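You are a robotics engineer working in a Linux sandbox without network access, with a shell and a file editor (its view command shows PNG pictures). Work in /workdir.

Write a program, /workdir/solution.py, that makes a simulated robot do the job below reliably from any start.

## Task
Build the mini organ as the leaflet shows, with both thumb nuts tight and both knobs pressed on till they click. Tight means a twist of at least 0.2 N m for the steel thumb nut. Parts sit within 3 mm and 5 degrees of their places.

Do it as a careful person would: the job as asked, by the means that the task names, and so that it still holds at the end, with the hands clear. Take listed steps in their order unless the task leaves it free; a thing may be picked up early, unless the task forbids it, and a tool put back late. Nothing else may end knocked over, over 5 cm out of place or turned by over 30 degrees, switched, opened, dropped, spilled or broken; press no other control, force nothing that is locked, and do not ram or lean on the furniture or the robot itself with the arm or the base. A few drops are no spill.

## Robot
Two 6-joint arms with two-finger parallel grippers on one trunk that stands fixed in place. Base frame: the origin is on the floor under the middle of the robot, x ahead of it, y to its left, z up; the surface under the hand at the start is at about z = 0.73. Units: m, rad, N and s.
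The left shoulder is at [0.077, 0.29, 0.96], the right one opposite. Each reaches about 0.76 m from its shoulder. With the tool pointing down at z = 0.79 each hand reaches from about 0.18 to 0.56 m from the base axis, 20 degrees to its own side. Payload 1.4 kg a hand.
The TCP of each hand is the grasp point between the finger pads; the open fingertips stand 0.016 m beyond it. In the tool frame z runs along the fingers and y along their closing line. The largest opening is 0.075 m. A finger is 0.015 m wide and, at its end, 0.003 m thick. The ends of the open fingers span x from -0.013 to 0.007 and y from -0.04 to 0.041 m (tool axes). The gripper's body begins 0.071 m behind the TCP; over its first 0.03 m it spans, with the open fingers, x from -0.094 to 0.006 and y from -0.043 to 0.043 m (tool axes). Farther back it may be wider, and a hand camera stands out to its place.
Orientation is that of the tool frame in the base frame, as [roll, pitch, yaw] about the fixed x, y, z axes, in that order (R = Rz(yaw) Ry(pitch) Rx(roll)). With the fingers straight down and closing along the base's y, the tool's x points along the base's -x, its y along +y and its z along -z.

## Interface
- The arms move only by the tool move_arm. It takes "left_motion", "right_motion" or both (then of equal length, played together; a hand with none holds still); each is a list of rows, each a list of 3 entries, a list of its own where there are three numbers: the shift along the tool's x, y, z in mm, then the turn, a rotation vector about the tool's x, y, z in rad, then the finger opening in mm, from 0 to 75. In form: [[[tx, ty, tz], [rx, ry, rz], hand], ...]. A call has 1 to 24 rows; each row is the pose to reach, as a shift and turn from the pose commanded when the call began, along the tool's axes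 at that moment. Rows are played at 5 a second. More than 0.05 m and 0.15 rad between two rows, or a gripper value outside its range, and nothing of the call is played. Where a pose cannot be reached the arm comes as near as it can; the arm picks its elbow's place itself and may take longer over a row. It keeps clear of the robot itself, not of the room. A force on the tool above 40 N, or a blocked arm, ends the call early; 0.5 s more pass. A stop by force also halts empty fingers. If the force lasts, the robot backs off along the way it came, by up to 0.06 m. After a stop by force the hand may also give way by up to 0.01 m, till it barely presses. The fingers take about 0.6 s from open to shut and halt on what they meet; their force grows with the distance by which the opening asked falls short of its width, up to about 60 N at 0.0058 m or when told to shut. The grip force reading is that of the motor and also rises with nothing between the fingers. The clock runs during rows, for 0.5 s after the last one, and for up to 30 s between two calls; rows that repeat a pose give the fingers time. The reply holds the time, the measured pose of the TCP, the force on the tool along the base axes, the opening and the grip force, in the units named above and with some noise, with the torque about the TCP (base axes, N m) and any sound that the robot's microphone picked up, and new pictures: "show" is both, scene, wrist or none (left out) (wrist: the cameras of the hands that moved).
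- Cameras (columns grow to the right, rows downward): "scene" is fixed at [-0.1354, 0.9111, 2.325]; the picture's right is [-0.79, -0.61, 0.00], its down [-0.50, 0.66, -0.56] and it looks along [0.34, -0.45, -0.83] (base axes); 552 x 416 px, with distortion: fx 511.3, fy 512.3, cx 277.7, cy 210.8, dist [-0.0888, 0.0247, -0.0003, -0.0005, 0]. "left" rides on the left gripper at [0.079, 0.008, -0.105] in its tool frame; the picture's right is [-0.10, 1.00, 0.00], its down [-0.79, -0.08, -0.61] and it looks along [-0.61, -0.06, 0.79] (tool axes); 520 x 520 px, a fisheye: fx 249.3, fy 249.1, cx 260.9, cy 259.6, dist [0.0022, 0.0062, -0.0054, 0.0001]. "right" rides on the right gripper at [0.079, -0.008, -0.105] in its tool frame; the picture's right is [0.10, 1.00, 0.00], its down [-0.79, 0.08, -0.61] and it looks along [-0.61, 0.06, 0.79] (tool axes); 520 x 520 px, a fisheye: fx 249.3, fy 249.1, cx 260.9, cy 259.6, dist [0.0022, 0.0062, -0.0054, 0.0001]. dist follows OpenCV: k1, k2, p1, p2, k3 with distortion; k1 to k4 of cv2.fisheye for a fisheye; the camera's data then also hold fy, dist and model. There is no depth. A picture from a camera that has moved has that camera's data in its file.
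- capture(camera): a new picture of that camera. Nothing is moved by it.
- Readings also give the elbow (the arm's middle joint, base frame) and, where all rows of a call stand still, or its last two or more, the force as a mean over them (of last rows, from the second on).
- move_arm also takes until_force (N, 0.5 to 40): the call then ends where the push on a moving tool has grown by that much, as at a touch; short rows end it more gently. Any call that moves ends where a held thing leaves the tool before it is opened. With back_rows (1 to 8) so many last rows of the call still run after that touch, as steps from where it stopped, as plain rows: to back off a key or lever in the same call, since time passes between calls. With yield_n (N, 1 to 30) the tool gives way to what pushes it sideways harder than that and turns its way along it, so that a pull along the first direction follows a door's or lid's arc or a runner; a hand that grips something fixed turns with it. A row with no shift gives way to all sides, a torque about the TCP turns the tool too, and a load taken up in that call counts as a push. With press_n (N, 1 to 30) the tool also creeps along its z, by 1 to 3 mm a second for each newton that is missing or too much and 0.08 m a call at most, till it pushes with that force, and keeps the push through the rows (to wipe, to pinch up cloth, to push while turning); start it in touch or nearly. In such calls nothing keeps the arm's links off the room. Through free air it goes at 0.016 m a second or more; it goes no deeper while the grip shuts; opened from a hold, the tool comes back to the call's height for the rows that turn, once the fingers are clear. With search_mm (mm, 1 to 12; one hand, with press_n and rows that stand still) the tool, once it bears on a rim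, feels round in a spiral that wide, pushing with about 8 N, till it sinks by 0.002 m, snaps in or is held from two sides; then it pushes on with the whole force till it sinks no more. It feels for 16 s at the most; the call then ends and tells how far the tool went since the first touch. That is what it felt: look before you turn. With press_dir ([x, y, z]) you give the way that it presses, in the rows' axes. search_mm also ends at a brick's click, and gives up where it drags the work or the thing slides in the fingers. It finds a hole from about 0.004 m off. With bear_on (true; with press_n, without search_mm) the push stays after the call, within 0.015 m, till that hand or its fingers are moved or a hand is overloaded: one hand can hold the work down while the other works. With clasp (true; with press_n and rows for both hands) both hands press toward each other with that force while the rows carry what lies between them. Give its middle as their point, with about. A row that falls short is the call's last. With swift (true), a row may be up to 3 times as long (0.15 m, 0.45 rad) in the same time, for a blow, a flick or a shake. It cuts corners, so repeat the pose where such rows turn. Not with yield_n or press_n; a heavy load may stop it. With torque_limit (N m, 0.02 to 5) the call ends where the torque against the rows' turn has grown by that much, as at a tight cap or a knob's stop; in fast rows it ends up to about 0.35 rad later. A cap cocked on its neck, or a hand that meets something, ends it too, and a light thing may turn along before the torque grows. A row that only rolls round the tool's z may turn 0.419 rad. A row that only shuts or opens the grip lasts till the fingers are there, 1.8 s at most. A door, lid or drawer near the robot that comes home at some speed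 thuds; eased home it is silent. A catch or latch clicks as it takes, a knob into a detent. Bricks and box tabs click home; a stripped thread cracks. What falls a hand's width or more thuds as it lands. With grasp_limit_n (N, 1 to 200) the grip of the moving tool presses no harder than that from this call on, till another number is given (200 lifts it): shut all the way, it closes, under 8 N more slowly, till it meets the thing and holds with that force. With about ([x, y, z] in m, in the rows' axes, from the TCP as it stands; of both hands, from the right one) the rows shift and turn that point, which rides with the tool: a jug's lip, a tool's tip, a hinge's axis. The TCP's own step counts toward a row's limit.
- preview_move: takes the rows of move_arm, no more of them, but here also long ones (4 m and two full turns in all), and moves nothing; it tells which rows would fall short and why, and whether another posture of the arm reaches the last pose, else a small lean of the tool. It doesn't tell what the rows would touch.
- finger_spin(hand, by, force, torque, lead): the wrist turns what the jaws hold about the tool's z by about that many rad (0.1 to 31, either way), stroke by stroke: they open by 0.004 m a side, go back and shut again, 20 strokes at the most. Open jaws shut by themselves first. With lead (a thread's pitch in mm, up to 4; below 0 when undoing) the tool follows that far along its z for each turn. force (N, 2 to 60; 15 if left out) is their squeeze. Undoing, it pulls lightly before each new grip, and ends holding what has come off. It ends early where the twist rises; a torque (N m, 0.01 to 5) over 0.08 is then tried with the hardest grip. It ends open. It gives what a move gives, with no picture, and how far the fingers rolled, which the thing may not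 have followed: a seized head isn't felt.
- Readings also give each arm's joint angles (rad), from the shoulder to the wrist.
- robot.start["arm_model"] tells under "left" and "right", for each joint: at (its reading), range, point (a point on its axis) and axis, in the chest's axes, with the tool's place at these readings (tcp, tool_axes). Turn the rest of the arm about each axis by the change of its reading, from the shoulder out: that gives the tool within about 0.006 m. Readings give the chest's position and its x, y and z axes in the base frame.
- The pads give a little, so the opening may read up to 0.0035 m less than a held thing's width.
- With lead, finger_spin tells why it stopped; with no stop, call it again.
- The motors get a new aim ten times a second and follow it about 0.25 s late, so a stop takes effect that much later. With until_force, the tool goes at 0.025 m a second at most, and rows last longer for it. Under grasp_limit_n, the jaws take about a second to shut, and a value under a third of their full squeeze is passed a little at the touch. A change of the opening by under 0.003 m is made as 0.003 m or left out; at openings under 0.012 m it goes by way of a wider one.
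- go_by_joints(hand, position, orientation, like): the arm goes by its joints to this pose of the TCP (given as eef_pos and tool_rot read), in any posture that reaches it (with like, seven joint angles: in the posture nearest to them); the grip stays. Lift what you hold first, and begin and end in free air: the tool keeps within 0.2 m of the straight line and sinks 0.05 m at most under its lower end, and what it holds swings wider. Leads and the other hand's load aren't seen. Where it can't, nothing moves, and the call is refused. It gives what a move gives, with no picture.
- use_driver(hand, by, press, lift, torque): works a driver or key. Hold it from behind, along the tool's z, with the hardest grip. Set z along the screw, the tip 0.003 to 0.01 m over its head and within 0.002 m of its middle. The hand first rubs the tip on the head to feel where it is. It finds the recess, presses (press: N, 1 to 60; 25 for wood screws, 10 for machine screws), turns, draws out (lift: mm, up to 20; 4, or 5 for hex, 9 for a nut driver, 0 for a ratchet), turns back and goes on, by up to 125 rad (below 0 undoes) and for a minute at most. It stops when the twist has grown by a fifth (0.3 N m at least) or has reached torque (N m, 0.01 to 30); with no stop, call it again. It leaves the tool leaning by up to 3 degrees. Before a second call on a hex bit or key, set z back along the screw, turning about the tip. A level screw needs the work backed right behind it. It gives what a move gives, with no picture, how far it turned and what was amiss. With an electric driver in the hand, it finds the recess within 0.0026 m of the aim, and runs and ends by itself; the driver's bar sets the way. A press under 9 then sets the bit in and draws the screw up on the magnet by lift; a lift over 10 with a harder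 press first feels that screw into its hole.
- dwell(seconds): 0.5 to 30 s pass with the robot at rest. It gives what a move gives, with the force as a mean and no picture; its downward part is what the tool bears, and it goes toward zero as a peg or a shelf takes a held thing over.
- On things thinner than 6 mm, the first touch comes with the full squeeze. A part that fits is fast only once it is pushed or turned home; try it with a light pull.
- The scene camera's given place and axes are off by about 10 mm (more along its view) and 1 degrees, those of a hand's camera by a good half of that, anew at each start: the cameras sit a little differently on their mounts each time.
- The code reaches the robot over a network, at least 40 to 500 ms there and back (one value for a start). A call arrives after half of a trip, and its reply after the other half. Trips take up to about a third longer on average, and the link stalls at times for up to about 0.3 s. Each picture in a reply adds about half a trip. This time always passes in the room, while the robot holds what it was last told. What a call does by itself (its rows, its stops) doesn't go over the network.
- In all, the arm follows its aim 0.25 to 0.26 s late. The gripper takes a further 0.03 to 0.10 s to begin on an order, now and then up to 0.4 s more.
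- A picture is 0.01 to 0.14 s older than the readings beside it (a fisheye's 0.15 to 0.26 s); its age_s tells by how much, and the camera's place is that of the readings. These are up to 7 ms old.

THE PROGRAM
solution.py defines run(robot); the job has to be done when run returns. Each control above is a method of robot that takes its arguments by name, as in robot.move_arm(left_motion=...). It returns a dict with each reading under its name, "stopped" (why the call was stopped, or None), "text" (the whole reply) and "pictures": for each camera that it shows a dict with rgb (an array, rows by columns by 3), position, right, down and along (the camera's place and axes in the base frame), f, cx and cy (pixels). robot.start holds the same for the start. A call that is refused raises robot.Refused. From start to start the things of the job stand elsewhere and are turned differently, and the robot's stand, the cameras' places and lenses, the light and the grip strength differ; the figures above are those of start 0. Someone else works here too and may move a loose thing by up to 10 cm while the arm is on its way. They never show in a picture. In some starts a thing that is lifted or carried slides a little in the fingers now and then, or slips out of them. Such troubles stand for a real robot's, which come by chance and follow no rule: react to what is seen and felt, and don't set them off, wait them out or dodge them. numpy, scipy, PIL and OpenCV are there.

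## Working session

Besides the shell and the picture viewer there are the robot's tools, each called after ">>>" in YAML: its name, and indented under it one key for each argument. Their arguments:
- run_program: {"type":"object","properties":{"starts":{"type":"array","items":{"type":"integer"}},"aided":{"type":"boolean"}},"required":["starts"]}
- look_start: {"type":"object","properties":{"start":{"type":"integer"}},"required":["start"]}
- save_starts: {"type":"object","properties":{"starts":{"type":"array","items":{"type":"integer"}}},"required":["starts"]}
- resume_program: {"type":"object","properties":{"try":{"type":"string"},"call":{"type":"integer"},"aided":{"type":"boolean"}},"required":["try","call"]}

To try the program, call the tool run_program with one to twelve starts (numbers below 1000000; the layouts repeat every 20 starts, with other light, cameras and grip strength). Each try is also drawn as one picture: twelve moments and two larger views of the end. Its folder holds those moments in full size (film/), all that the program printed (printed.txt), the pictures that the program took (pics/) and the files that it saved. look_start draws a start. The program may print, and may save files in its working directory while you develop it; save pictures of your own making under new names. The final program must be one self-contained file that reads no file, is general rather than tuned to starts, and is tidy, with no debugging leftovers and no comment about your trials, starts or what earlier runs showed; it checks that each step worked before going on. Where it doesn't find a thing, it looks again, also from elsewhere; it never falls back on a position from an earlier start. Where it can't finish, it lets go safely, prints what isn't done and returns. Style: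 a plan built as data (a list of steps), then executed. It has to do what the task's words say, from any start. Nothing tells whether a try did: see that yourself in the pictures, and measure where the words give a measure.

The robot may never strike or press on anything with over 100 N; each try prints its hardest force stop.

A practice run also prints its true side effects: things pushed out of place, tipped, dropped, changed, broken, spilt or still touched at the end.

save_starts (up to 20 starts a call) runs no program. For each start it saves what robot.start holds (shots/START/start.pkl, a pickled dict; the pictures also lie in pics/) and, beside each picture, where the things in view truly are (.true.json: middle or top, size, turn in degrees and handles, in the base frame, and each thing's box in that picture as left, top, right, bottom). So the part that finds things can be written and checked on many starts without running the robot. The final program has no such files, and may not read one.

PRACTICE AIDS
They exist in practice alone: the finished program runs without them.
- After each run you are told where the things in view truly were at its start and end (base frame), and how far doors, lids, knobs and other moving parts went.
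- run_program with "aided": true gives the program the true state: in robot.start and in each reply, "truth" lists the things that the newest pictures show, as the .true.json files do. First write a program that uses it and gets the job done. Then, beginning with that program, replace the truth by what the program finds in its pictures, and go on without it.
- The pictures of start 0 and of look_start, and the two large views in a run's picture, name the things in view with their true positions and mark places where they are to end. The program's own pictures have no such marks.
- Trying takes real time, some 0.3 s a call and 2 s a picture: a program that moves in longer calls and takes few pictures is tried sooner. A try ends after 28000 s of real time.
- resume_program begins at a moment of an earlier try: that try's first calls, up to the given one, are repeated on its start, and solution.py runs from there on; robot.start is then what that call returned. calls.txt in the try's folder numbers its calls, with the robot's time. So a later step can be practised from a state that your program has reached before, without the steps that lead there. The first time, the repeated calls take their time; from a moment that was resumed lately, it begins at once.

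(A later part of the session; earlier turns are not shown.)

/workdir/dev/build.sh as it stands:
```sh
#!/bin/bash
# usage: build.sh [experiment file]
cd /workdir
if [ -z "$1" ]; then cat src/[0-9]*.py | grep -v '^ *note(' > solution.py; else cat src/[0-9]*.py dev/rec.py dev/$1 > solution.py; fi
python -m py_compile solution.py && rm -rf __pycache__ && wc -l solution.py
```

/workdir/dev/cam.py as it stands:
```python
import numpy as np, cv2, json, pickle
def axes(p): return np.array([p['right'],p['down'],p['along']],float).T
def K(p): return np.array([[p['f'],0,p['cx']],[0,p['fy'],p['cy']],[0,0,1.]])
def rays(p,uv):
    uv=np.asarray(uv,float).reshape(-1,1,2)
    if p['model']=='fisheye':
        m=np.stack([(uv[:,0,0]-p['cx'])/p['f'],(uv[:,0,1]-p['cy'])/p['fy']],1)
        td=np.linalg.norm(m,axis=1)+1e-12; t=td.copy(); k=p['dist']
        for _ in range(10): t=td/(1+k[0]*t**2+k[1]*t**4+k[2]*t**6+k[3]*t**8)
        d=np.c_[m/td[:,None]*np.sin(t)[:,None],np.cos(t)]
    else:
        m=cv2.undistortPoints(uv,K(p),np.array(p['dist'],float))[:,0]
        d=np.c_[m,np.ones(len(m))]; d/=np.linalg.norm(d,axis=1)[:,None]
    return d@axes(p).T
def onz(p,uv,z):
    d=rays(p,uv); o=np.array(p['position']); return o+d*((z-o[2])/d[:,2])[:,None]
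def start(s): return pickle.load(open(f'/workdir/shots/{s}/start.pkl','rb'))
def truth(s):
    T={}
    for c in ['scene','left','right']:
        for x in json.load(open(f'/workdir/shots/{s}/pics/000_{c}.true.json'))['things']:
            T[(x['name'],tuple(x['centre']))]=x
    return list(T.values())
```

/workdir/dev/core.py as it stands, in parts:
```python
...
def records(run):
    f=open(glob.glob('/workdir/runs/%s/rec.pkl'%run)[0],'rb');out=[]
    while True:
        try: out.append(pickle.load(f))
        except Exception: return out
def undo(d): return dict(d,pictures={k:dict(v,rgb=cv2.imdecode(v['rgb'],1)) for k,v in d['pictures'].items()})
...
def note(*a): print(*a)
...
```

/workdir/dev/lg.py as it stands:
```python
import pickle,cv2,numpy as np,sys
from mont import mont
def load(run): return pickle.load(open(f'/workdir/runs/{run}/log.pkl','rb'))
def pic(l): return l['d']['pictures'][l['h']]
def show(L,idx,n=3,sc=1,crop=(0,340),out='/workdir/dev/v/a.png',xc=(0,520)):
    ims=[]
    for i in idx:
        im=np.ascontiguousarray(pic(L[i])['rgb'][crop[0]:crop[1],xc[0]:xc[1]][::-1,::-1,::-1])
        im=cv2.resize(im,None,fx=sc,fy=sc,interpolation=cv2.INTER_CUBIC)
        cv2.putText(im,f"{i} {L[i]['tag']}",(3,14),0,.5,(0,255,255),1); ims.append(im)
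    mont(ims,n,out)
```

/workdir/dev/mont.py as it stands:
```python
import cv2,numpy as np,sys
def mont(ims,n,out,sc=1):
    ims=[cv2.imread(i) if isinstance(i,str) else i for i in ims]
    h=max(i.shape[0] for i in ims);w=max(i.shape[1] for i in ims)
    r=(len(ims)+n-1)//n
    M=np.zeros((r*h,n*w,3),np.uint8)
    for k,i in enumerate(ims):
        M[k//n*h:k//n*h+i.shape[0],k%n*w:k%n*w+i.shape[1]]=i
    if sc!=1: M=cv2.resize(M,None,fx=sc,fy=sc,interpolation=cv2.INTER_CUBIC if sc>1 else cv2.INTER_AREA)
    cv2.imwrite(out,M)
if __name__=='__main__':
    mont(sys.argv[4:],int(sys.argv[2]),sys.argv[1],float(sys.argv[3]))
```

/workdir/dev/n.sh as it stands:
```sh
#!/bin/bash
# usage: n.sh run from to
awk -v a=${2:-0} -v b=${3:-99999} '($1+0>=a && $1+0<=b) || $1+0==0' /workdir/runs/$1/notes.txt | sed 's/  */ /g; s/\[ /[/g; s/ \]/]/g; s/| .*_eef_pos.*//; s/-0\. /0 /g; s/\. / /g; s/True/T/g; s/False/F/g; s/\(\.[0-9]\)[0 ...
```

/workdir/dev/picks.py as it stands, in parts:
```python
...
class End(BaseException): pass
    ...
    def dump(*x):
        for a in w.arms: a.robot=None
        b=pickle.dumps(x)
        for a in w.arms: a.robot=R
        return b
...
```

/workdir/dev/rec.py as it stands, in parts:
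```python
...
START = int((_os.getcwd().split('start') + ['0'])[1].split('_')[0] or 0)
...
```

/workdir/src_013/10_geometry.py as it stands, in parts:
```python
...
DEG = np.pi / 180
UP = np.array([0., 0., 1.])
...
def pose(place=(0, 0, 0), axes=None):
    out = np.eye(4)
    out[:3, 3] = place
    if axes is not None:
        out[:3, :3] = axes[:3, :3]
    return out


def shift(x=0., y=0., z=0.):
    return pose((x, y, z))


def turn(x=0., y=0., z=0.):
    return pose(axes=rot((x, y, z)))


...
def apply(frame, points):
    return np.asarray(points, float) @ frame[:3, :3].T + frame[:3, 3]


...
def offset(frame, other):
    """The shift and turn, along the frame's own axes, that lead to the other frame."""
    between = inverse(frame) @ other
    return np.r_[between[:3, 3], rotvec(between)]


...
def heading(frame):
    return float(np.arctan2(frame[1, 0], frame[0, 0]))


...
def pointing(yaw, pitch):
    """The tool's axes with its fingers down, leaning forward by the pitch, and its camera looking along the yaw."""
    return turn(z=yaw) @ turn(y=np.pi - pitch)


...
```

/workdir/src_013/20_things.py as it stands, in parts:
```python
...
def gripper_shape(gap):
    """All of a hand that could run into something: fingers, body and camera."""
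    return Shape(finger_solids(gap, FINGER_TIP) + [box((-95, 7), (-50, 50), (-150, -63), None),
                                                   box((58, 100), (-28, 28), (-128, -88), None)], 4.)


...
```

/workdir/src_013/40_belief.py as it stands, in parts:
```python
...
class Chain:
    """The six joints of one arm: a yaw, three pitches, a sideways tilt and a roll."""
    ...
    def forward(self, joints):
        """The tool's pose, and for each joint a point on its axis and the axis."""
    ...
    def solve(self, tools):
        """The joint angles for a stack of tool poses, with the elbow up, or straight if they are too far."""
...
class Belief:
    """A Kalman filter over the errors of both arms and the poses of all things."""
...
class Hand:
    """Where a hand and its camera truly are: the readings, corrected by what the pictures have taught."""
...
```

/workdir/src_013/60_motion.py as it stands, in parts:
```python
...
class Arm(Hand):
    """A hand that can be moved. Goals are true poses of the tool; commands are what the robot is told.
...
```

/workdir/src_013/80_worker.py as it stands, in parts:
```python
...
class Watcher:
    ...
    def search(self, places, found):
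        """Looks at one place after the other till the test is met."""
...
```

```bash
cd /workdir/dev; cat > c4.py <<'E'
from core import *
import glob,re
rows=[]
for run in sorted(glob.glob('/workdir/runs/01[0-3]_*')):
    run=run.split('/')[-1]
    try: R=records(run)
    except Exception: continue
    calls=[r for r in R if r[0]=='call'];st=undo(calls[0][4])
    b=Belief();H=[Hand(b,st,n) for n in('left','right')]
    for c in calls[1:]:
        if c[2]!='move_arm':continue
        h=H['right_motion' in c[3]];d=c[4]
        T=pose(np.array(d[h.name+'_eef_pos'])*1000,Rotation.from_euler('xyz',d[h.name+'_tool_rot']).as_matrix())
        st_='as far as' in d['text'];j=np.array(d[h.name+'_joint angles'])[Chain.USED]
        if T[0,3]<350: rows.append((run,c[1],h.name,T,d[h.name+'_finger_gap']*1000,st_,[l for l in d['text'].split('\n') if 'as far as' in l],j,h.chain.forward(j)[1],h.given_mount))
pickle.dump(rows,open('/tmp/rows.pkl','wb'))
last=None
for r in rows:
    if r[5]:
        key=(r[0],(r[3][:3,3]/8).round().tolist())
        if key!=last: print(r[0],r[1],r[2],r[3][:3,3].round(),'hd %.0f'%(heading(r[3])/DEG),'z',r[3][:3,2],'gap %.0f'%r[4],r[6][0][-110:])
        last=key
E
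python c4.py; cat /tmp/picks.log
```

```text
011_start8 21 right [ 200. -354.  886.] hd 180 z [ 0.1  -0.06 -0.99] gap 75 ched as far as the arm can: row 7 (row 7: the arm would meet the robot's body; short by 0.005 m and 0.017 rad)
011_start8 26 left [191. 238. 878.] hd 179 z [-0.06 -0.02 -1.  ] gap 75 oached as far as the arm can: row 5 (row 5: the arm would meet the robot's body; short by 0.014 m and 0.0 rad)
012_start14 43 right [230.  98. 789.] hd -90 z [-0.01  0.04 -1.  ] gap 50 oached as far as the arm can: row 5 (row 5: the arm would meet the robot's body; short by 0.006 m and 0.0 rad)
012_start5 115 left [224. 416. 803.] hd 98 z [-0.05 -0.04 -1.  ] gap 54 oached as far as the arm can: row 3 (row 3: the arm would meet the robot's body; short by 0.005 m and 0.0 rad)
012_start6 44 left [186. 262. 921.] hd -176 z [ 0.18  0.08 -0.98] gap 75 ched as far as the arm can: row 8 (row 8: the arm would meet the robot's body; short by 0.029 m and 0.035 rad)
012_start6 45 right [ 216. -298.  923.] hd 173 z [ 0.15 -0.05 -0.99] gap 75 ched as far as the arm can: row 6 (row 6: the arm would meet the robot's body; short by 0.012 m and 0.017 rad)
012_start6 48 left [186. 262. 921.] hd -176 z [ 0.18  0.08 -0.98] gap 75 oached as far as the arm can: row 1 (row 1: the arm would meet the robot's body; short by 0.006 m and 0.0 rad)
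012_start9 128 left [223. 318. 874.] hd 179 z [ 0.01  0.02 -1.  ] gap 75 ched as far as the arm can: row 12 (row 12: the arm would meet the robot's body; short by 0.012 m and 0.0 rad)
013_start48 100 left [198. 241. 859.] hd 180 z [-0.05  0.02 -1.  ] gap 75 ched as far as the arm can: row 3 (row 3: the arm would meet the robot's body; short by 0.002 m and 0.105 rad)
013_start48 104 left [199. 241. 870.] hd 177 z [-0.04  0.02 -1.  ] gap 75 ached as far as the arm can: row 3 (row 3: the arm would meet the robot's body; short by 0.001 m and 0.07 rad)
013_start48 118 left [197. 240. 858.] hd 180 z [-0.05  0.02 -1.  ] gap 75 ched as far as the arm can: row 3 (row 3: the arm would meet the robot's body; short by 0.002 m and 0.087 rad)
013_start48 122 left [198. 240. 870.] hd 177 z [-0.04  0.02 -1.  ] gap 75 oached as far as the arm can: row 3 (row 3: the arm would meet the robot's body; short by 0.0 m and 0.052 rad)
013_start48 136 left [198. 240. 859.] hd 179 z [-0.05  0.02 -1.  ] gap 75 ched as far as the arm can: row 3 (row 3: the arm would meet the robot's body; short by 0.002 m and 0.105 rad)
013_start48 140 left [200. 241. 871.] hd 177 z [-0.04  0.02 -1.  ] gap 75 ached as far as the arm can: row 3 (row 3: the arm would meet the robot's body; short by 0.001 m and 0.07 rad)
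013_start48 151 left [236. 214. 861.] hd 179 z [ 0.11 -0.09 -0.99] gap 10 roached as far as the arm can: row 3 (row 3: the arm would meet the robot's body; short by 0.0 m and 0.07 rad)
013_start48 156 left [204. 226. 860.] hd 177 z [-0.01 -0.04 -1.  ] gap 37 ched as far as the arm can: row 1 (row 1: the arm would meet the robot's body; short by 0.004 m and 0.017 rad)
013_start48 170 left [196. 215. 858.] hd 176 z [-0.07 -0.15 -0.99] gap 75 ched as far as the arm can: row 3 (row 3: the arm would meet the robot's body; short by 0.001 m and 0.052 rad)
013_start48 333 left [200.  97. 865.] hd 112 z [-0.31 -0.1  -0.94] gap 74 ached as far as the arm can: row 11 (row 11: the arm would meet the robot's body; short by 0.01 m and 0.0 rad)
013_start49 262 left [200. 108. 870.] hd 89 z [-0.19 -0.36 -0.91] gap 75 ached as far as the arm can: row 6 (row 6: the arm would meet the robot's body; short by 0.006 m and 0.14 rad)
013_start49 266 left [198. 110. 869.] hd 89 z [-0.23 -0.2  -0.95] gap 75 ached as far as the arm can: row 5 (row 5: the arm would meet the robot's body; short by 0.005 m and 0.07 rad)
013_start52 41 left [225.  13. 813.] hd 88 z [ 0.01 -0.11 -0.99] gap 26 oached as far as the arm can: row 3 (row 3: the arm would meet the robot's body; short by 0.015 m and 0.0 rad)
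013_start52 48 right [228.  26. 793.] hd -88 z [-0.04  0.11 -0.99] gap 26 oached as far as the arm can: row 4 (row 4: the arm would meet the robot's body; short by 0.015 m and 0.0 rad)
013_start52 55 left [228.  37. 801.] hd 88 z [ 0.01 -0.12 -0.99] gap 32 oached as far as the arm can: row 4 (row 4: the arm would meet the robot's body; short by 0.017 m and 0.0 rad)
013_start56 43 right [223. -38. 808.] hd -77 z [-0.08  0.53 -0.84] gap 40 roached as far as the arm can: row 3 (row 3: the arm would meet the robot's body; short by 0.01 m and 0.0 rad)
013_start56 48 right [228. -64. 793.] hd -78 z [-0.08  0.52 -0.85] gap 33 oached as far as the arm can: row 4 (row 4: the arm would meet the robot's body; short by 0.011 m and 0.0 rad)
013.57 21 443 446 
```

```bash
cd /workdir/dev; for s in 42 43 46 48 49 50 52 54 56 57 58 59; do echo -n "$s: "; grep "NOT ON" ../runs/013_start$s/notes.txt | awk '{print $5}' | uniq -c | awk '{printf "%s×%s ", $2, $1}'; echo; done; W=130 ./n.sh 013_start59 505 560 | grep -v "^.* pick"; W=140 ./n.sh 013_start56 40 62; cat /tmp/picks.log; ls -la picks
```

```text
42: black×12 nut×1 
43: nut×2 knob×1 
46: knob×3 
48: E/B×2 black×2 
49: black×6 
50: black×19 nut×7 
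52: 
54: D/G/A×1 black×9 knob×2 
56: high×1 black×5 nut×2 
57: black×7 nut×1 knob×1 
58: strip×18 black×9 nut×1 
59: high×1 black×6 cover×1 nut×1 knob×18 
 0 0 STEP find the parts
507 1414 STEP press the left knob on
507 1414 PLAN ('knob', [342.0, 387.0], 'left', 'cost 0.0', [0.0, 0.0, 4.0], 'pitch 0', F)
513 1431 shut [0.4 0.1 -1.2 -0.1 0.4 0.] gap 20.8 of 21.5 52.9
515 1438 carry TT [0.4 -0.1 1.2 0 -0.4 -0.] at [1 1.2 34.1 0.6 0.4 0.6]
516 1440 carry TT [0.4 -0.1 1.1 0 -0.4 -0.] at [-0.6 0.2 12.5 0.2 -0.2 0.]
517 1442 carry TT [0.3 0 1.2 0 -0.4 -0.] at [-0.3 -1 0.1 0.1 -0.2 -0.1]
518 1445 SOUND heard: snap
518 1445 pushed [-1.2, 0.8, 17.1] snap
521 1451 SEATED knob T [0.1 -0.5 -0.7 0.1 0 -0.]
521 1451 STEP press the right knob on
521 1451 PLAN ('knob', [427.0, -368.0], 'right', 'cost 0.0', [0.0, 0.0, 4.0], 'pitch 0', F)
527 1469 shut [-0.3 -1 -0.8 0 -0.2 0.1] gap 20.4 of 21.5 53.2
529 1476 carry TT [0.2 -0.2 0.4 0.2 -0.2 0.1] at [-1.3 0.8 41 -0.5 -0.4 0.1]
530 1478 carry TF [0.2 -0.1 0.3 0.2 -0.1 0.1] at [1.5 2.5 13 0.3 -0.1 0.2]
531 1480 carry TT [0.3 -0.1 0.2 0.3 -0.1 0.1] at [0.7 -1.2 12.6 -0.2 0.1 -0.1]
532 1482 carry TT [0.3 0 0.1 0.4 0 0.1] at [0.4 -0.4 11.7 -0.2 0.1 -0.1]
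533 1484 carry TT [0.4 0 0 0.5 0 0.1] at [0.2 -1.2 11 -0.7 0.1 -0.1]
533 1484 NOT ON knob [0.9 0.8 11.]
535 1488 carry TT [0.4 0 -0.1 0.6 0.1 0.1] at [0.4 0.3 15.3 0 0.2 -0.1]
536 1490 carry TT [0.5 0 -0.2 0.6 0.1 0.1] at [0 -1.6 10.7 -0.5 0.3 -0.]
536 1490 NOT ON knob [1.4 0.8 10.7]
538 1494 carry TT [0.5 0 -0.2 0.7 0.2 0.1] at [-0.9 -1.1 13.5 0.2 0.2 0.1]
539 1496 carry TT [0.6 0 -0.3 0.8 0.2 0.1] at [-1.1 -2.9 10.5 -0.2 0.3 0.1]
539 1496 NOT ON knob [3 0.5 10.5]
541 1499 carry TT [0.6 0 -0.4 0.8 0.3 0.] at [0.1 1 11.9 0.3 0 0.]
542 1501 carry TT [0.7 0.1 -0.4 0.9 0.3 0.1] at [-0.1 0.7 10.2 -0.3 0.5 0.1]
542 1501 NOT ON knob [-0.5 -0.4 10.2]
544 1505 carry TT [0.7 0.1 -0.5 0.9 0.4 0.1] at [2.2 -1.2 13.3 -0.3 0.2 -0.]
545 1507 carry TT [0.7 0.1 -0.6 1 0.4 0.1] at [1.2 0.3 11.5 0.3 0.2 -0.1]
546 1509 carry TT [0.8 0.1 -0.7 1 0.4 0.1] at [0.2 -0.7 10.9 -0.1 0.1 -0.1]
547 1511 carry TT [0.8 0.1 -0.7 1 0.4 0.1] at [-0.1 -1.5 10 -0.3 0.3 -0.1]
547 1511 NOT ON knob [1.3 0.7 10.]
549 1515 carry TT [0.9 0.1 -0.7 1.1 0.5 0.1] at [0.6 0.6 13.2 0 0 0.4]
550 1517 carry TT [0.9 0.1 -0.9 1.1 0.5 0.1] at [0.3 0.8 10.9 -0.1 -0.1 0.2]
551 1518 carry TT [0.9 0.1 -0.9 1.1 0.5 0.1] at [-0.6 0.4 12.6 0 -0.1 -0.1]
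552 1520 carry TT [1 0.2 -0.9 1.1 0.5 0.1] at [-0.9 -1.7 9.8 -0.5 0 -0.1]
552 1520 NOT ON knob [1.9 0.1 9.8]
553 1523 STUCK the knob does not go on
557 1536 carry TF [1 0.1 -0.9 1.1 0.4 0.1] at [-134.3 19.4 -10 0.3 0.3 179.9]
560 1542 PLAN ('knob', [479.0, -154.0], 'right', 'cost 0.0', [0.0, 0.0, 4.0], 'pitch 0', F)
 0 0 STEP find the parts
 40 140 SEATED board T [-0.1 0 -0.6 0 0.2 0.1]
 40 140 STEP lay the contact strip in
 40 140 PLAN ('strip', [228.0, -45.0], 'right', 'cost 1.8', [0.0, 0.0, 3.0], 'pitch 30', F)
 42 148 pick strip T moved [0 0.1 0.1 0 0 -0.] miss [0.7 -0.8 0.4]
 43 150 STOP move_arm None t: 149.8 
 45 151 pick strip T moved [0 0.1 0.1 0 0.1 -0.] miss [-0.6 -1.7 38.9]
 45 151 PICK FAILED strip
 46 154 PLAN ('strip', [228.0, -45.0], 'right', 'cost 4.2', [0.0, -25.0, 3.0], 'pitch 30', F)
 47 157 pick strip T moved [0 0 0 0 0 0.] miss [-0.3 -1.3 -0.5]
 48 159 STOP move_arm None t: 158.9 
 50 160 pick strip T moved [0 0 0 0 0.1 -0.] miss [-1.2 -2.7 24.8]
 50 160 PICK FAILED strip
 51 163 PLAN ('strip', [228.0, -45.0], 'right', 'cost 4.3', [0.0, 0.0, 2.0], 'pitch -10', F)
 53 174 pick strip T moved [-0.1 0.1 0 0 -0.1 0.] miss [0 0.3 -0.7]
 54 177 pick strip T moved [-0.1 0.1 0 0 -0.2 0.] miss [-2.2 0.2 0.2]
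 56 182 shut [-1.2 -0.7 1.3 -0.3 -0.1 -0.2] gap 12.9 of 13.8 15.6
 59 194 carry TT [0.4 0.3 -1.7 0 -1 -0.4] at [2.4 1.4 30.5 0.1 -1.2 -0.5]
 60 197 carry TT [0.4 0.5 -2.2 0 -1.5 -0.4] at [-0.2 0 6.7 -0.2 -0.4 -0.1]
 61 199 carry TT [0.4 0.7 -2.7 -0.1 -1.3 -0.3] at [0.5 1.3 -2.1 -0.1 0 0.1]
013.57 21 443 446 
013.54 20 560 562 
total 298100
drwxr-xr-x 2 agent agent      4096 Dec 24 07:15 .
drwxr-xr-x 5 agent agent      4096 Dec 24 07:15 ..
-rw-r--r-- 1 agent agent 148900611 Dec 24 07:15 013.54.pkl
-rw-r--r-- 1 agent agent 156344115 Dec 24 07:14 013.57.pkl
```

```bash
cd /workdir/dev; cat > x5.py <<'E'
def experiment(r):
    import re
    rng=np.random.default_rng(START);b=Belief();name='left' if START%2==0 else 'right';a=Arm(r,b,name);out=[]
    t0=_time.time()
    while len(out)<260 and _time.time()-t0<330:
        mode=rng.integers(3)
        yaw=rng.uniform(-np.pi,np.pi) if rng.random()<.5 else rng.uniform(-1.7,1.7);pitch=rng.uniform(-40,45)*DEG*(rng.random()<.8);roll=rng.uniform(-25,25)*DEG*(rng.random()<.4)
        y=a.side*(rng.uniform(150,460) if mode else rng.uniform(-30,520));z=rng.choice([758,775,800,830,860,890,930])
        Rm=pointing(yaw,pitch)@turn(x=roll)
        xs=np.arange(380,120,-5.);T=np.array([shift(x,y,z)@Rm for x in xs])
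        G=gripper_shape(75).points;ok=[]
        for t in T:
            P=apply(t,G);d=np.linalg.norm(np.c_[(P[:,0]-160).clip(0),(abs(P[:,1])-430).clip(0),(P[:,2]-860).clip(0)+(800-P[:,2]).clip(0)],axis=1).min()
            s=np.linalg.norm((P-a.chain.points[0])[P[:,2]>850,:2],axis=1).min()-45
            ok.append(min(d,s))
        ok=np.array(ok)
        if not (ok<40).any() or ok[0]<40: continue
        i=np.argmax(ok<40);T=T[i-1:i+17]
        j=a.chain.solve(T);good=((j>a.chain.limits[:,0]+.03)&(j<a.chain.limits[:,1]-.03)).all(1)
        n=len(good) if good.all() else np.argmin(good)
        if n<8: continue
        T=T[:n];pre=shift(T[0][0,3]+60,y,max(z,900))@Rm
        rows=[[o[:3].tolist(),o[3:].tolist(),75. if rng.random()<2 else 30.] for o in [offset(a.command,t) for t in [pre,*T]]]
        try: d=r.r.preview_move(**{name+'_motion':rows})
        except r.Refused as e: note('refused',e);continue
        out.append((name,T,d['text']))
        if len(out)<3: print(d['text'][:900],d.keys())
    _pk.dump(out,open('pre.pkl','wb'));print(len(out),_time.time()-t0)
E
./build.sh x5.py
```

```text
2303 solution.py
```

>>> run_program:
  starts: [0,1]

```text
start 0: the program ran to its end; ended at 55 s after 260 calls; force stops 0; side effects: none; picture: runs/014_start0/film.png
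truly, at the start (base frame, m): mini organ case middle [0.494, 0.024, 0.769], turned -89.0 degrees; loose white key middle [0.542, 0.262, 0.746], turned -90.0 degrees; loose white key middle [0.366, 0.26, 0.746], turned -89.0 degrees; loose white key middle [0.581, 0.465, 0.746], turned -78.0 degrees; loose white key middle [0.366, 0.203, 0.746], turned -88.0 degrees; loose white key middle [0.541, 0.317, 0.746], turned -88.0 degrees; loose white key middle [0.556, 0.225, 0.746], turned 91.0 degrees; loose white key middle [0.338, 0.302, 0.746], turned -94.0 degrees; loose white key middle [0.541, 0.393, 0.746], turned 92.0 degrees; loose black key middle [0.35, -0.122, 0.751], turned -139.0 degrees; loose black key middle [0.348, -0.2, 0.751], turned -88.0 degrees; loose black key middle [0.342, -0.336, 0.751], turned -92.0 degrees; loose black key middle [0.349, -0.296, 0.751], turned -87.0 degrees; loose black key middle [0.444, -0.41, 0.751], turned -89.0 degrees; contact strip middle [0.357, 0.026, 0.742], turned -77.0 degrees; encoder circuit board middle [0.465, -0.221, 0.763], turned -89.0 degrees
truly, at the end (base frame, m): mini organ case middle [0.494, 0.024, 0.769], turned -89.0 degrees; loose white key middle [0.542, 0.262, 0.746], turned -90.0 degrees; loose white key middle [0.366, 0.26, 0.746], turned -89.0 degrees; loose white key middle [0.581, 0.465, 0.746], turned -78.0 degrees; loose white key middle [0.366, 0.203, 0.746], turned -88.0 degrees; loose white key middle [0.541, 0.317, 0.746], turned -88.0 degrees; loose white key middle [0.556, 0.225, 0.746], turned 91.0 degrees; loose white key middle [0.338, 0.302, 0.746], turned -94.0 degrees; loose white key middle [0.541, 0.393, 0.746], turned 92.0 degrees; loose black key middle [0.35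, -0.122, 0.751], turned -139.0 degrees; loose black key middle [0.348, -0.2, 0.751], turned -88.0 degrees; loose black key middle [0.342, -0.336, 0.751], turned -92.0 degrees; loose black key middle [0.349, -0.296, 0.751], turned -87.0 degrees; loose black key middle [0.444, -0.41, 0.751], turned -89.0 degrees; contact strip middle [0.357, 0.026, 0.742], turned -77.0 degrees; encoder circuit board middle [0.465, -0.221, 0.763], turned -89.0 degrees
left hand would fall short: row 12, 13, 14, 15, 16, 17, 18, 19 (row 12: the arm would meet the robot's body; short by 0.008 m and 0.0 rad; no clear posture reaches the last pose from here) dict_keys(['stopped', 'text', 'left hand would fall short', 'pictures'])
left hand would fall short: row 12, 13, 14, 15, 16, 17, 18, 19 (row 12: the arm would meet the robot's body; short by 0.007 m and 0.0 rad; no clear posture reaches the last pose from here; it does with the tool turned by [-0.035, 0.506, -0.122] rad about the base axes) dict_keys(['stopped', 'text', 'left hand would fall short', 'pictures'])
260 132.45435333251953
calls 0 t 0.0 cpu 3

start 1: the program ran to its end; ended at 53 s after 260 calls; force stops 0; side effects: none; picture: runs/014_start1/film.png
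truly, at the start (base frame, m): mini organ case middle [0.393, 0.077, 0.769], turned -90.0 degrees; loose white key middle [0.443, 0.314, 0.746], turned -91.0 degrees; loose white key middle [0.267, 0.314, 0.746], turned -90.0 degrees; loose white key middle [0.515, 0.482, 0.746], turned -72.0 degrees; loose white key middle [0.206, 0.182, 0.746], turned 180.0 degrees; loose white key middle [0.542, 0.367, 0.745], turned 96.0 degrees; loose white key middle [0.443, 0.258, 0.746], turned -89.0 degrees; loose white key middle [0.267, 0.371, 0.746], turned -92.0 degrees; loose white key middle [0.399, 0.421, 0.746], turned 165.0 degrees; loose black key middle [0.27, -0.086, 0.751], turned -93.0 degrees; loose black key middle [0.243, -0.145, 0.751], turned -89.0 degrees; loose black key middle [0.243, -0.194, 0.751], turned -91.0 degrees; loose black key middle [0.28, -0.239, 0.751], turned 106.0 degrees; loose black key middle [0.217, -0.335, 0.751], turned -48.0 degrees; contact strip middle [0.238, 0.077, 0.742], turned -90.0 degrees; encoder circuit board middle [0.36, -0.168, 0.763], turned -90.0 degrees
truly, at the end (base frame, m): mini organ case middle [0.393, 0.077, 0.769], turned -90.0 degrees; loose white key middle [0.443, 0.314, 0.746], turned -91.0 degrees; loose white key middle [0.267, 0.314, 0.746], turned -90.0 degrees; loose white key middle [0.515, 0.482, 0.746], turned -72.0 degrees; loose white key middle [0.206, 0.182, 0.746], turned 180.0 degrees; loose white key middle [0.542, 0.367, 0.745], turned 96.0 degrees; loose white key middle [0.443, 0.258, 0.746], turned -89.0 degrees; loose white key middle [0.267, 0.371, 0.746], turned -92.0 degrees; loose white key middle [0.399, 0.421, 0.746], turned 165.0 degrees; loose black key middle [0.27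, -0.086, 0.751], turned -93.0 degrees; loose black key middle [0.243, -0.145, 0.751], turned -89.0 degrees; loose black key middle [0.243, -0.194, 0.751], turned -91.0 degrees; loose black key middle [0.28, -0.239, 0.751], turned 106.0 degrees; loose black key middle [0.217, -0.335, 0.751], turned -48.0 degrees; contact strip middle [0.238, 0.077, 0.742], turned -90.0 degrees; encoder circuit board middle [0.36, -0.168, 0.763], turned -90.0 degrees
right hand would fall short: row 13, 14, 15, 16, 17, 18, 19 (row 13: the arm would meet the robot's body; short by 0.006 m and 0.0 rad; no clear posture reaches the last pose from here) dict_keys(['stopped', 'text', 'right hand would fall short', 'pictures'])
every row is in reach dict_keys(['stopped', 'text', 'every row is in reach', 'pictures'])
260 134.96183562278748
calls 0 t 0.0 cpu 3
```

```bash
cd /workdir/dev; cat > c5.py <<'E'
from core import *
import re
from collections import Counter
st=undo(records('014_start0')[0][4]);b=Belief();H={n:Hand(b,st,n) for n in('left','right')}
D=[];why=Counter()
for s in (0,1):
    for name,T,text in pickle.load(open('/workdir/runs/014_start%d/pre.pkl'%s,'rb')):
        m=re.search(r'\(row (\d+): ([^;]*);',text)
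        if m:
            why[m[2]]+=1
            if 'body' not in m[2] or int(m[1])<3: continue
            k=int(m[1])-2;D.append((name,T[k-1],T[k],text))
        else: D.append((name,T[-1],None,text))
print(why,len(D));pickle.dump(D,open('/tmp/D.pkl','wb'))
G=gripper_shape(75)
def dist(P): return np.linalg.norm(np.c_[(P[:,0]-160).clip(0),(abs(P[:,1])-430).clip(0),(P[:,2]-860).clip(0)+(800-P[:,2]).clip(0)],axis=1)
rows=[]
for name,A,B,text in D:
    h=H[name];P=apply(A,G.points);d=dist(P);i=d.argmin()
    s=np.linalg.norm((P-h.chain.points[0])[:,:2],axis=1)+1000*(P[:,2]<850);j=s.argmin()
    rows.append((B is not None,d[i],G.owner[i],*G.points[i],s[j],G.owner[j],P[j,2],heading(A)/DEG))
rows=np.array(rows)
for o in np.unique(rows[:,2]):
    r=rows[(rows[:,2]==o)&(rows[:,0]>0)&(rows[:,6]>110)];print(o,len(r),len(r) and np.percentile(r[:,1],[0,10,25,50,75,90,100]))
r=rows[(rows[:,0]>0)&(rows[:,1]>40)];print('shoulder',len(r));print(r[np.argsort(r[:,8])][::3,6:].round())
print('free',rows[rows[:,0]==0][:20].round())
E
python c5.py
```

```text
Counter({"the arm would meet the robot's body": 359, 'joint 4 at its end (1 is at the shoulder)': 11, 'the arm would meet the other arm': 8, 'joint 6 at its end (1 is at the shoulder)': 1}) 500
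0.0 17 [1.83 2.31 3.85 5.2  6.36 7.34 8.21]
1.0 27 [1.75 2.09 3.   4.23 5.22 6.76 9.32]
2.0 26 [ 3.4   3.77  5.26  6.08  7.77 10.15 13.54]
3.0 15 [2.23 2.61 3.07 4.22 6.32 7.11 8.11]
4.0 16 [ 0.45  2.21  4.15  4.72  6.38  8.79 11.94]
5.0 22 [3.2  4.01 4.45 5.25 5.81 6.98 9.4 ]
6.0 13 [ 0.    0.    0.    1.74  8.4  11.11 11.81]
7.0 40 [0.   0.   0.   0.   0.   3.   7.75]
shoulder 37
[[  69.    7.  918. -171.]
 [  63.    7.  950. -153.]
 [  57.    7.  958. -157.]
 [  70.    1.  969. -131.]
 [  77.    6.  977.   44.]
 [  67.    4.  981.  128.]
 [  62.    5.  992.  106.]
 [  65.    7.  993.  169.]
 [  51.    7. 1007. -171.]
 [  33.    7. 1026.  110.]
 [  47.    6. 1048.  146.]
 [  51.    7. 1057.  -99.]
 [  39.    7. 1064. -162.]]
free [[   0.   27.    7.   90.  -28.  -88.  150.    6.  967.  168.]
 [   0.   24.    3.    6.  -37.   14.   77.    7.  986. -104.]
 [   0.   14.    0.    4.   37.   16.   88.    2.  952. -143.]
 [   0.   45.    0.    6.   39.   16.   27.    7. 1015.  152.]
 [   0.   13.    3.    6.  -39.   16.   88.    5.  958.  146.]
 [   0.   13.    3.    6.  -39.   16.   76.    5.  965.  136.]
 [   0.   14.    0.    6.   39.   16.   72.    2.  950. -155.]
 [   0.   15.    7.  100.  -26.  -88.   67.    7.  913.  174.]
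 [   0.   43.    3.    4.  -40.   16.   30.    7. 1022. -121.]
 [   0.   17.    7.  100.  -18.  -88.   48.    7.  908. -103.]
 [   0.    3.    7.   60.  -28.  -88.   74.    7.  901.  172.]
 [   0.    0.    7.   58.  -28. -102.  141.    6.  902.  156.]
 [   0.    8.    3.   -6.  -39.   16.   73.    7. 1014.  151.]
 [   0.    0.    7.  100.  -28.  -98.   62.    7.  851. -146.]
 [   0.    0.    7.  100.  -28.  -98.  195.    7.  886.  149.]
 [   0.    8.    1.  -65.   61.  -52.  115.    1.  856.  -86.]
 [   0.    3.    5.    6.  -61.  -55.   84.    7.  872.  139.]
 [   0.    9.    7.   58.  -26.  -88.   75.    7.  875. -177.]
 [   0.   11.    7.  100.  -28. -102.  151.    7.  884. -157.]
 [   0.    1.    0.    6.   39.   16.   85.    3.  889.  153.]]
```

```bash
cd /workdir/dev; cat > c6.py <<'E'
from core import *
st=undo(records('014_start0')[0][4]);b=Belief();H={n:Hand(b,st,n) for n in('left','right')}
D=pickle.load(open('/tmp/D.pkl','rb'))
C=np.array([(x,s*y,z) for z,y,xs in((16,40,(7,-6)),(-13,45,(7,-28)),(-55,62,(7,-66)),(-70,45,(-95,)),(-105,45,(7,-95)),(-150,40,(7,-95))) for x in xs for s in(1,-1)])
def dist(P): return np.linalg.norm(np.c_[(P[:,0]-160),(abs(P[:,1])-430),(P[:,2]-860)].clip(0),axis=1)
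rows=[]
for name,A,B,text in D:
    h=H[name];P=apply(A,C);cam=(A@h.given_mount)[None,:3,3];j=h.chain.solve(A)[0];pts=h.chain.forward(j)[1]
    def seg(P,a,b): t=((P-a)@(b-a)/((b-a)@(b-a))).clip(0,1);return np.linalg.norm(P-a-t[:,None]*(b-a),axis=1)
    b0=h.chain.points[0]
    rows.append((B is not None,dist(P).min(),dist(cam)[0],seg(P,b0-60*UP,b0+50*UP).min(),seg(cam,b0-60*UP,b0+50*UP)[0],seg(P,pts[1],pts[2]).min(),seg(cam,pts[1],pts[2])[0],cam[0,2],heading(A)/DEG))
R=np.array(rows);S=R[R[:,0]>0]
import matplotlib;matplotlib.use('Agg');import matplotlib.pyplot as plt
f,ax=plt.subplots(1,3,figsize=(15,5))
ax[0].scatter(R[:,1],R[:,2],c=R[:,0],s=9);ax[0].set_xlim(0,70);ax[0].set_ylim(0,150)
Q=R[(R[:,1]>14)&(R[:,2]>33)]
ax[1].scatter(Q[:,3],Q[:,4],c=Q[:,0],s=9);ax[2].scatter(Q[:,4],Q[:,7],c=Q[:,0],s=9);plt.savefig('v/a.png',dpi=80)
print(Q[(Q[:,0]>0)&(Q[:,4]>100)].round())
E
python c6.py
```

```text
Traceback (most recent call last):
  File "/workdir/dev/c6.py", line 13, in <module>
    import matplotlib;matplotlib.use('Agg');import matplotlib.pyplot as plt
    ^^^^^^^^^^^^^^^^^
ModuleNotFoundError: No module named 'matplotlib'
```

View /workdir/dev/v/a.png

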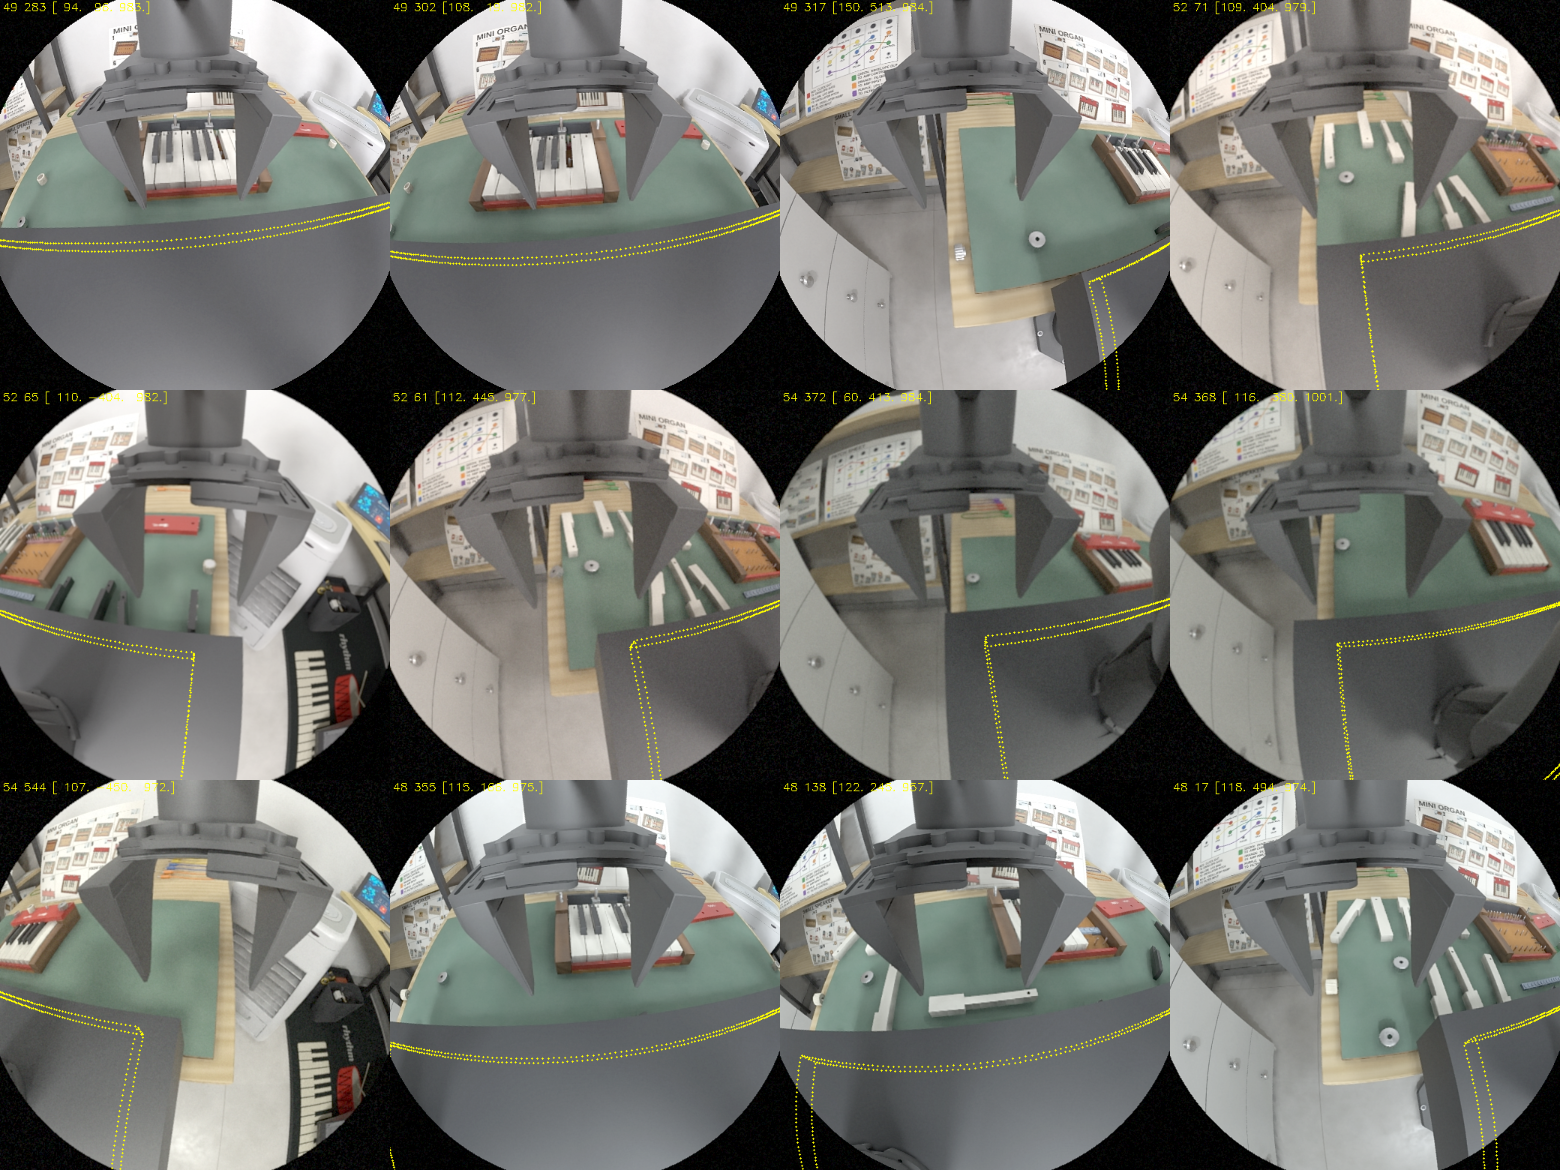

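```bash
cd /workdir/dev; sed -i '/matplotlib/,$d' c6.py; cat >> c6.py <<'E'
far=(S[:,4]>125)&(S[:,3]>100)
print('corner dist at stops',np.percentile(S[far&(S[:,2]>45),1],[0,10,25,50,75,90,97,100]))
print('cam dist at stops',np.percentile(S[far&(S[:,1]>20),2],[0,10,25,50,75,90,97,100]))
Q=R[(R[:,1]>17)&(R[:,2]>36)]
q=Q[Q[:,0]>0];print(q[np.argsort(q[:,7])][::2,3:].round())
q=Q[Q[:,0]==0];print('free');print(q[np.argsort(q[:,4])][:12,3:].round())
E
python c6.py
```

```text
corner dist at stops [ 0.    2.43  3.52  5.18  7.77 10.81 14.45 25.04]
cam dist at stops [ 12.81  25.53  29.79  31.67  32.94  34.31  49.58 116.62]
[[ 146.  184.  152.  221.  805.  140.]
 [ 175.  269.  180.  264.  879. -124.]
 [ 124.   85.  107.   83.  908.  172.]
 [  81.   80.   66.   77.  921. -152.]
 [ 120.   93.  106.   82.  925. -131.]
 [ 139.   93.  122.   79.  931.  137.]
 [ 159.   88.  140.   73.  934.  178.]
 [ 154.   96.  138.   79.  938. -128.]
 [ 127.   84.  118.   70.  942. -162.]
 [  94.   80.   79.   71.  946.  163.]
 [  68.  144.   48.  128.  952.  -99.]
 [  54.   96.   48.   80.  959. -155.]
 [ 154.   90.  135.   71.  961. -143.]
 [ 133.   93.  123.   73.  963.  161.]
 [ 127.   81.  110.   63.  965. -154.]
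 [ 141.   89.  130.   71.  976. -105.]
 [ 152.   84.  136.   66.  976.  170.]
 [  63.  132.   46.  118.  983. -103.]
 [  67.  161.   49.  146.  989. -148.]
 [  57.   67.   48.   64.  993.  112.]
 [  71.  210.   54.  195.  994.  -50.]
 [ 132.   85.  134.   62. 1004.  160.]
 [  75.  140.   57.  134. 1009.   68.]
 [  71.  171.   59.  158. 1010.   42.]
 [  96.   81.   89.   46. 1033.  166.]
 [  64.  152.   50.  144. 1034.  106.]
 [  65.  114.   47.  103. 1035.  113.]
 [  69.  133.   60.  115. 1049.  -38.]
 [  65.  171.   56.  159. 1053.  131.]
 [  81.  232.   62.  221. 1055.   44.]
 [  63.  110.   52.   63. 1057. -162.]
 [  62.  142.   51.  110. 1059.  122.]
 [  60.  131.   51.   84. 1060.  141.]]
free
[[ 149.   75.  130.   83.  898.  169.]
 [  97.   76.   80.   49. 1035. -107.]
 [ 103.   77.   86.   58. 1029.  168.]
 [  89.   81.   71.   85.  902. -103.]
 [ 106.   82.   90.   68. 1022. -169.]
 [  70.   83.   57.   60. 1032. -121.]
 [  81.   85.   66.   71. 1023.  152.]
 [ 101.   86.   86.   75. 1020.  -93.]
 [  93.   89.   76.   68. 1035. -180.]
 [  86.   90.   69.   69. 1036. -170.]
 [  92.   91.   73.   72. 1034.  171.]
 [ 170.   96.  150.   96.  902.  148.]]
```

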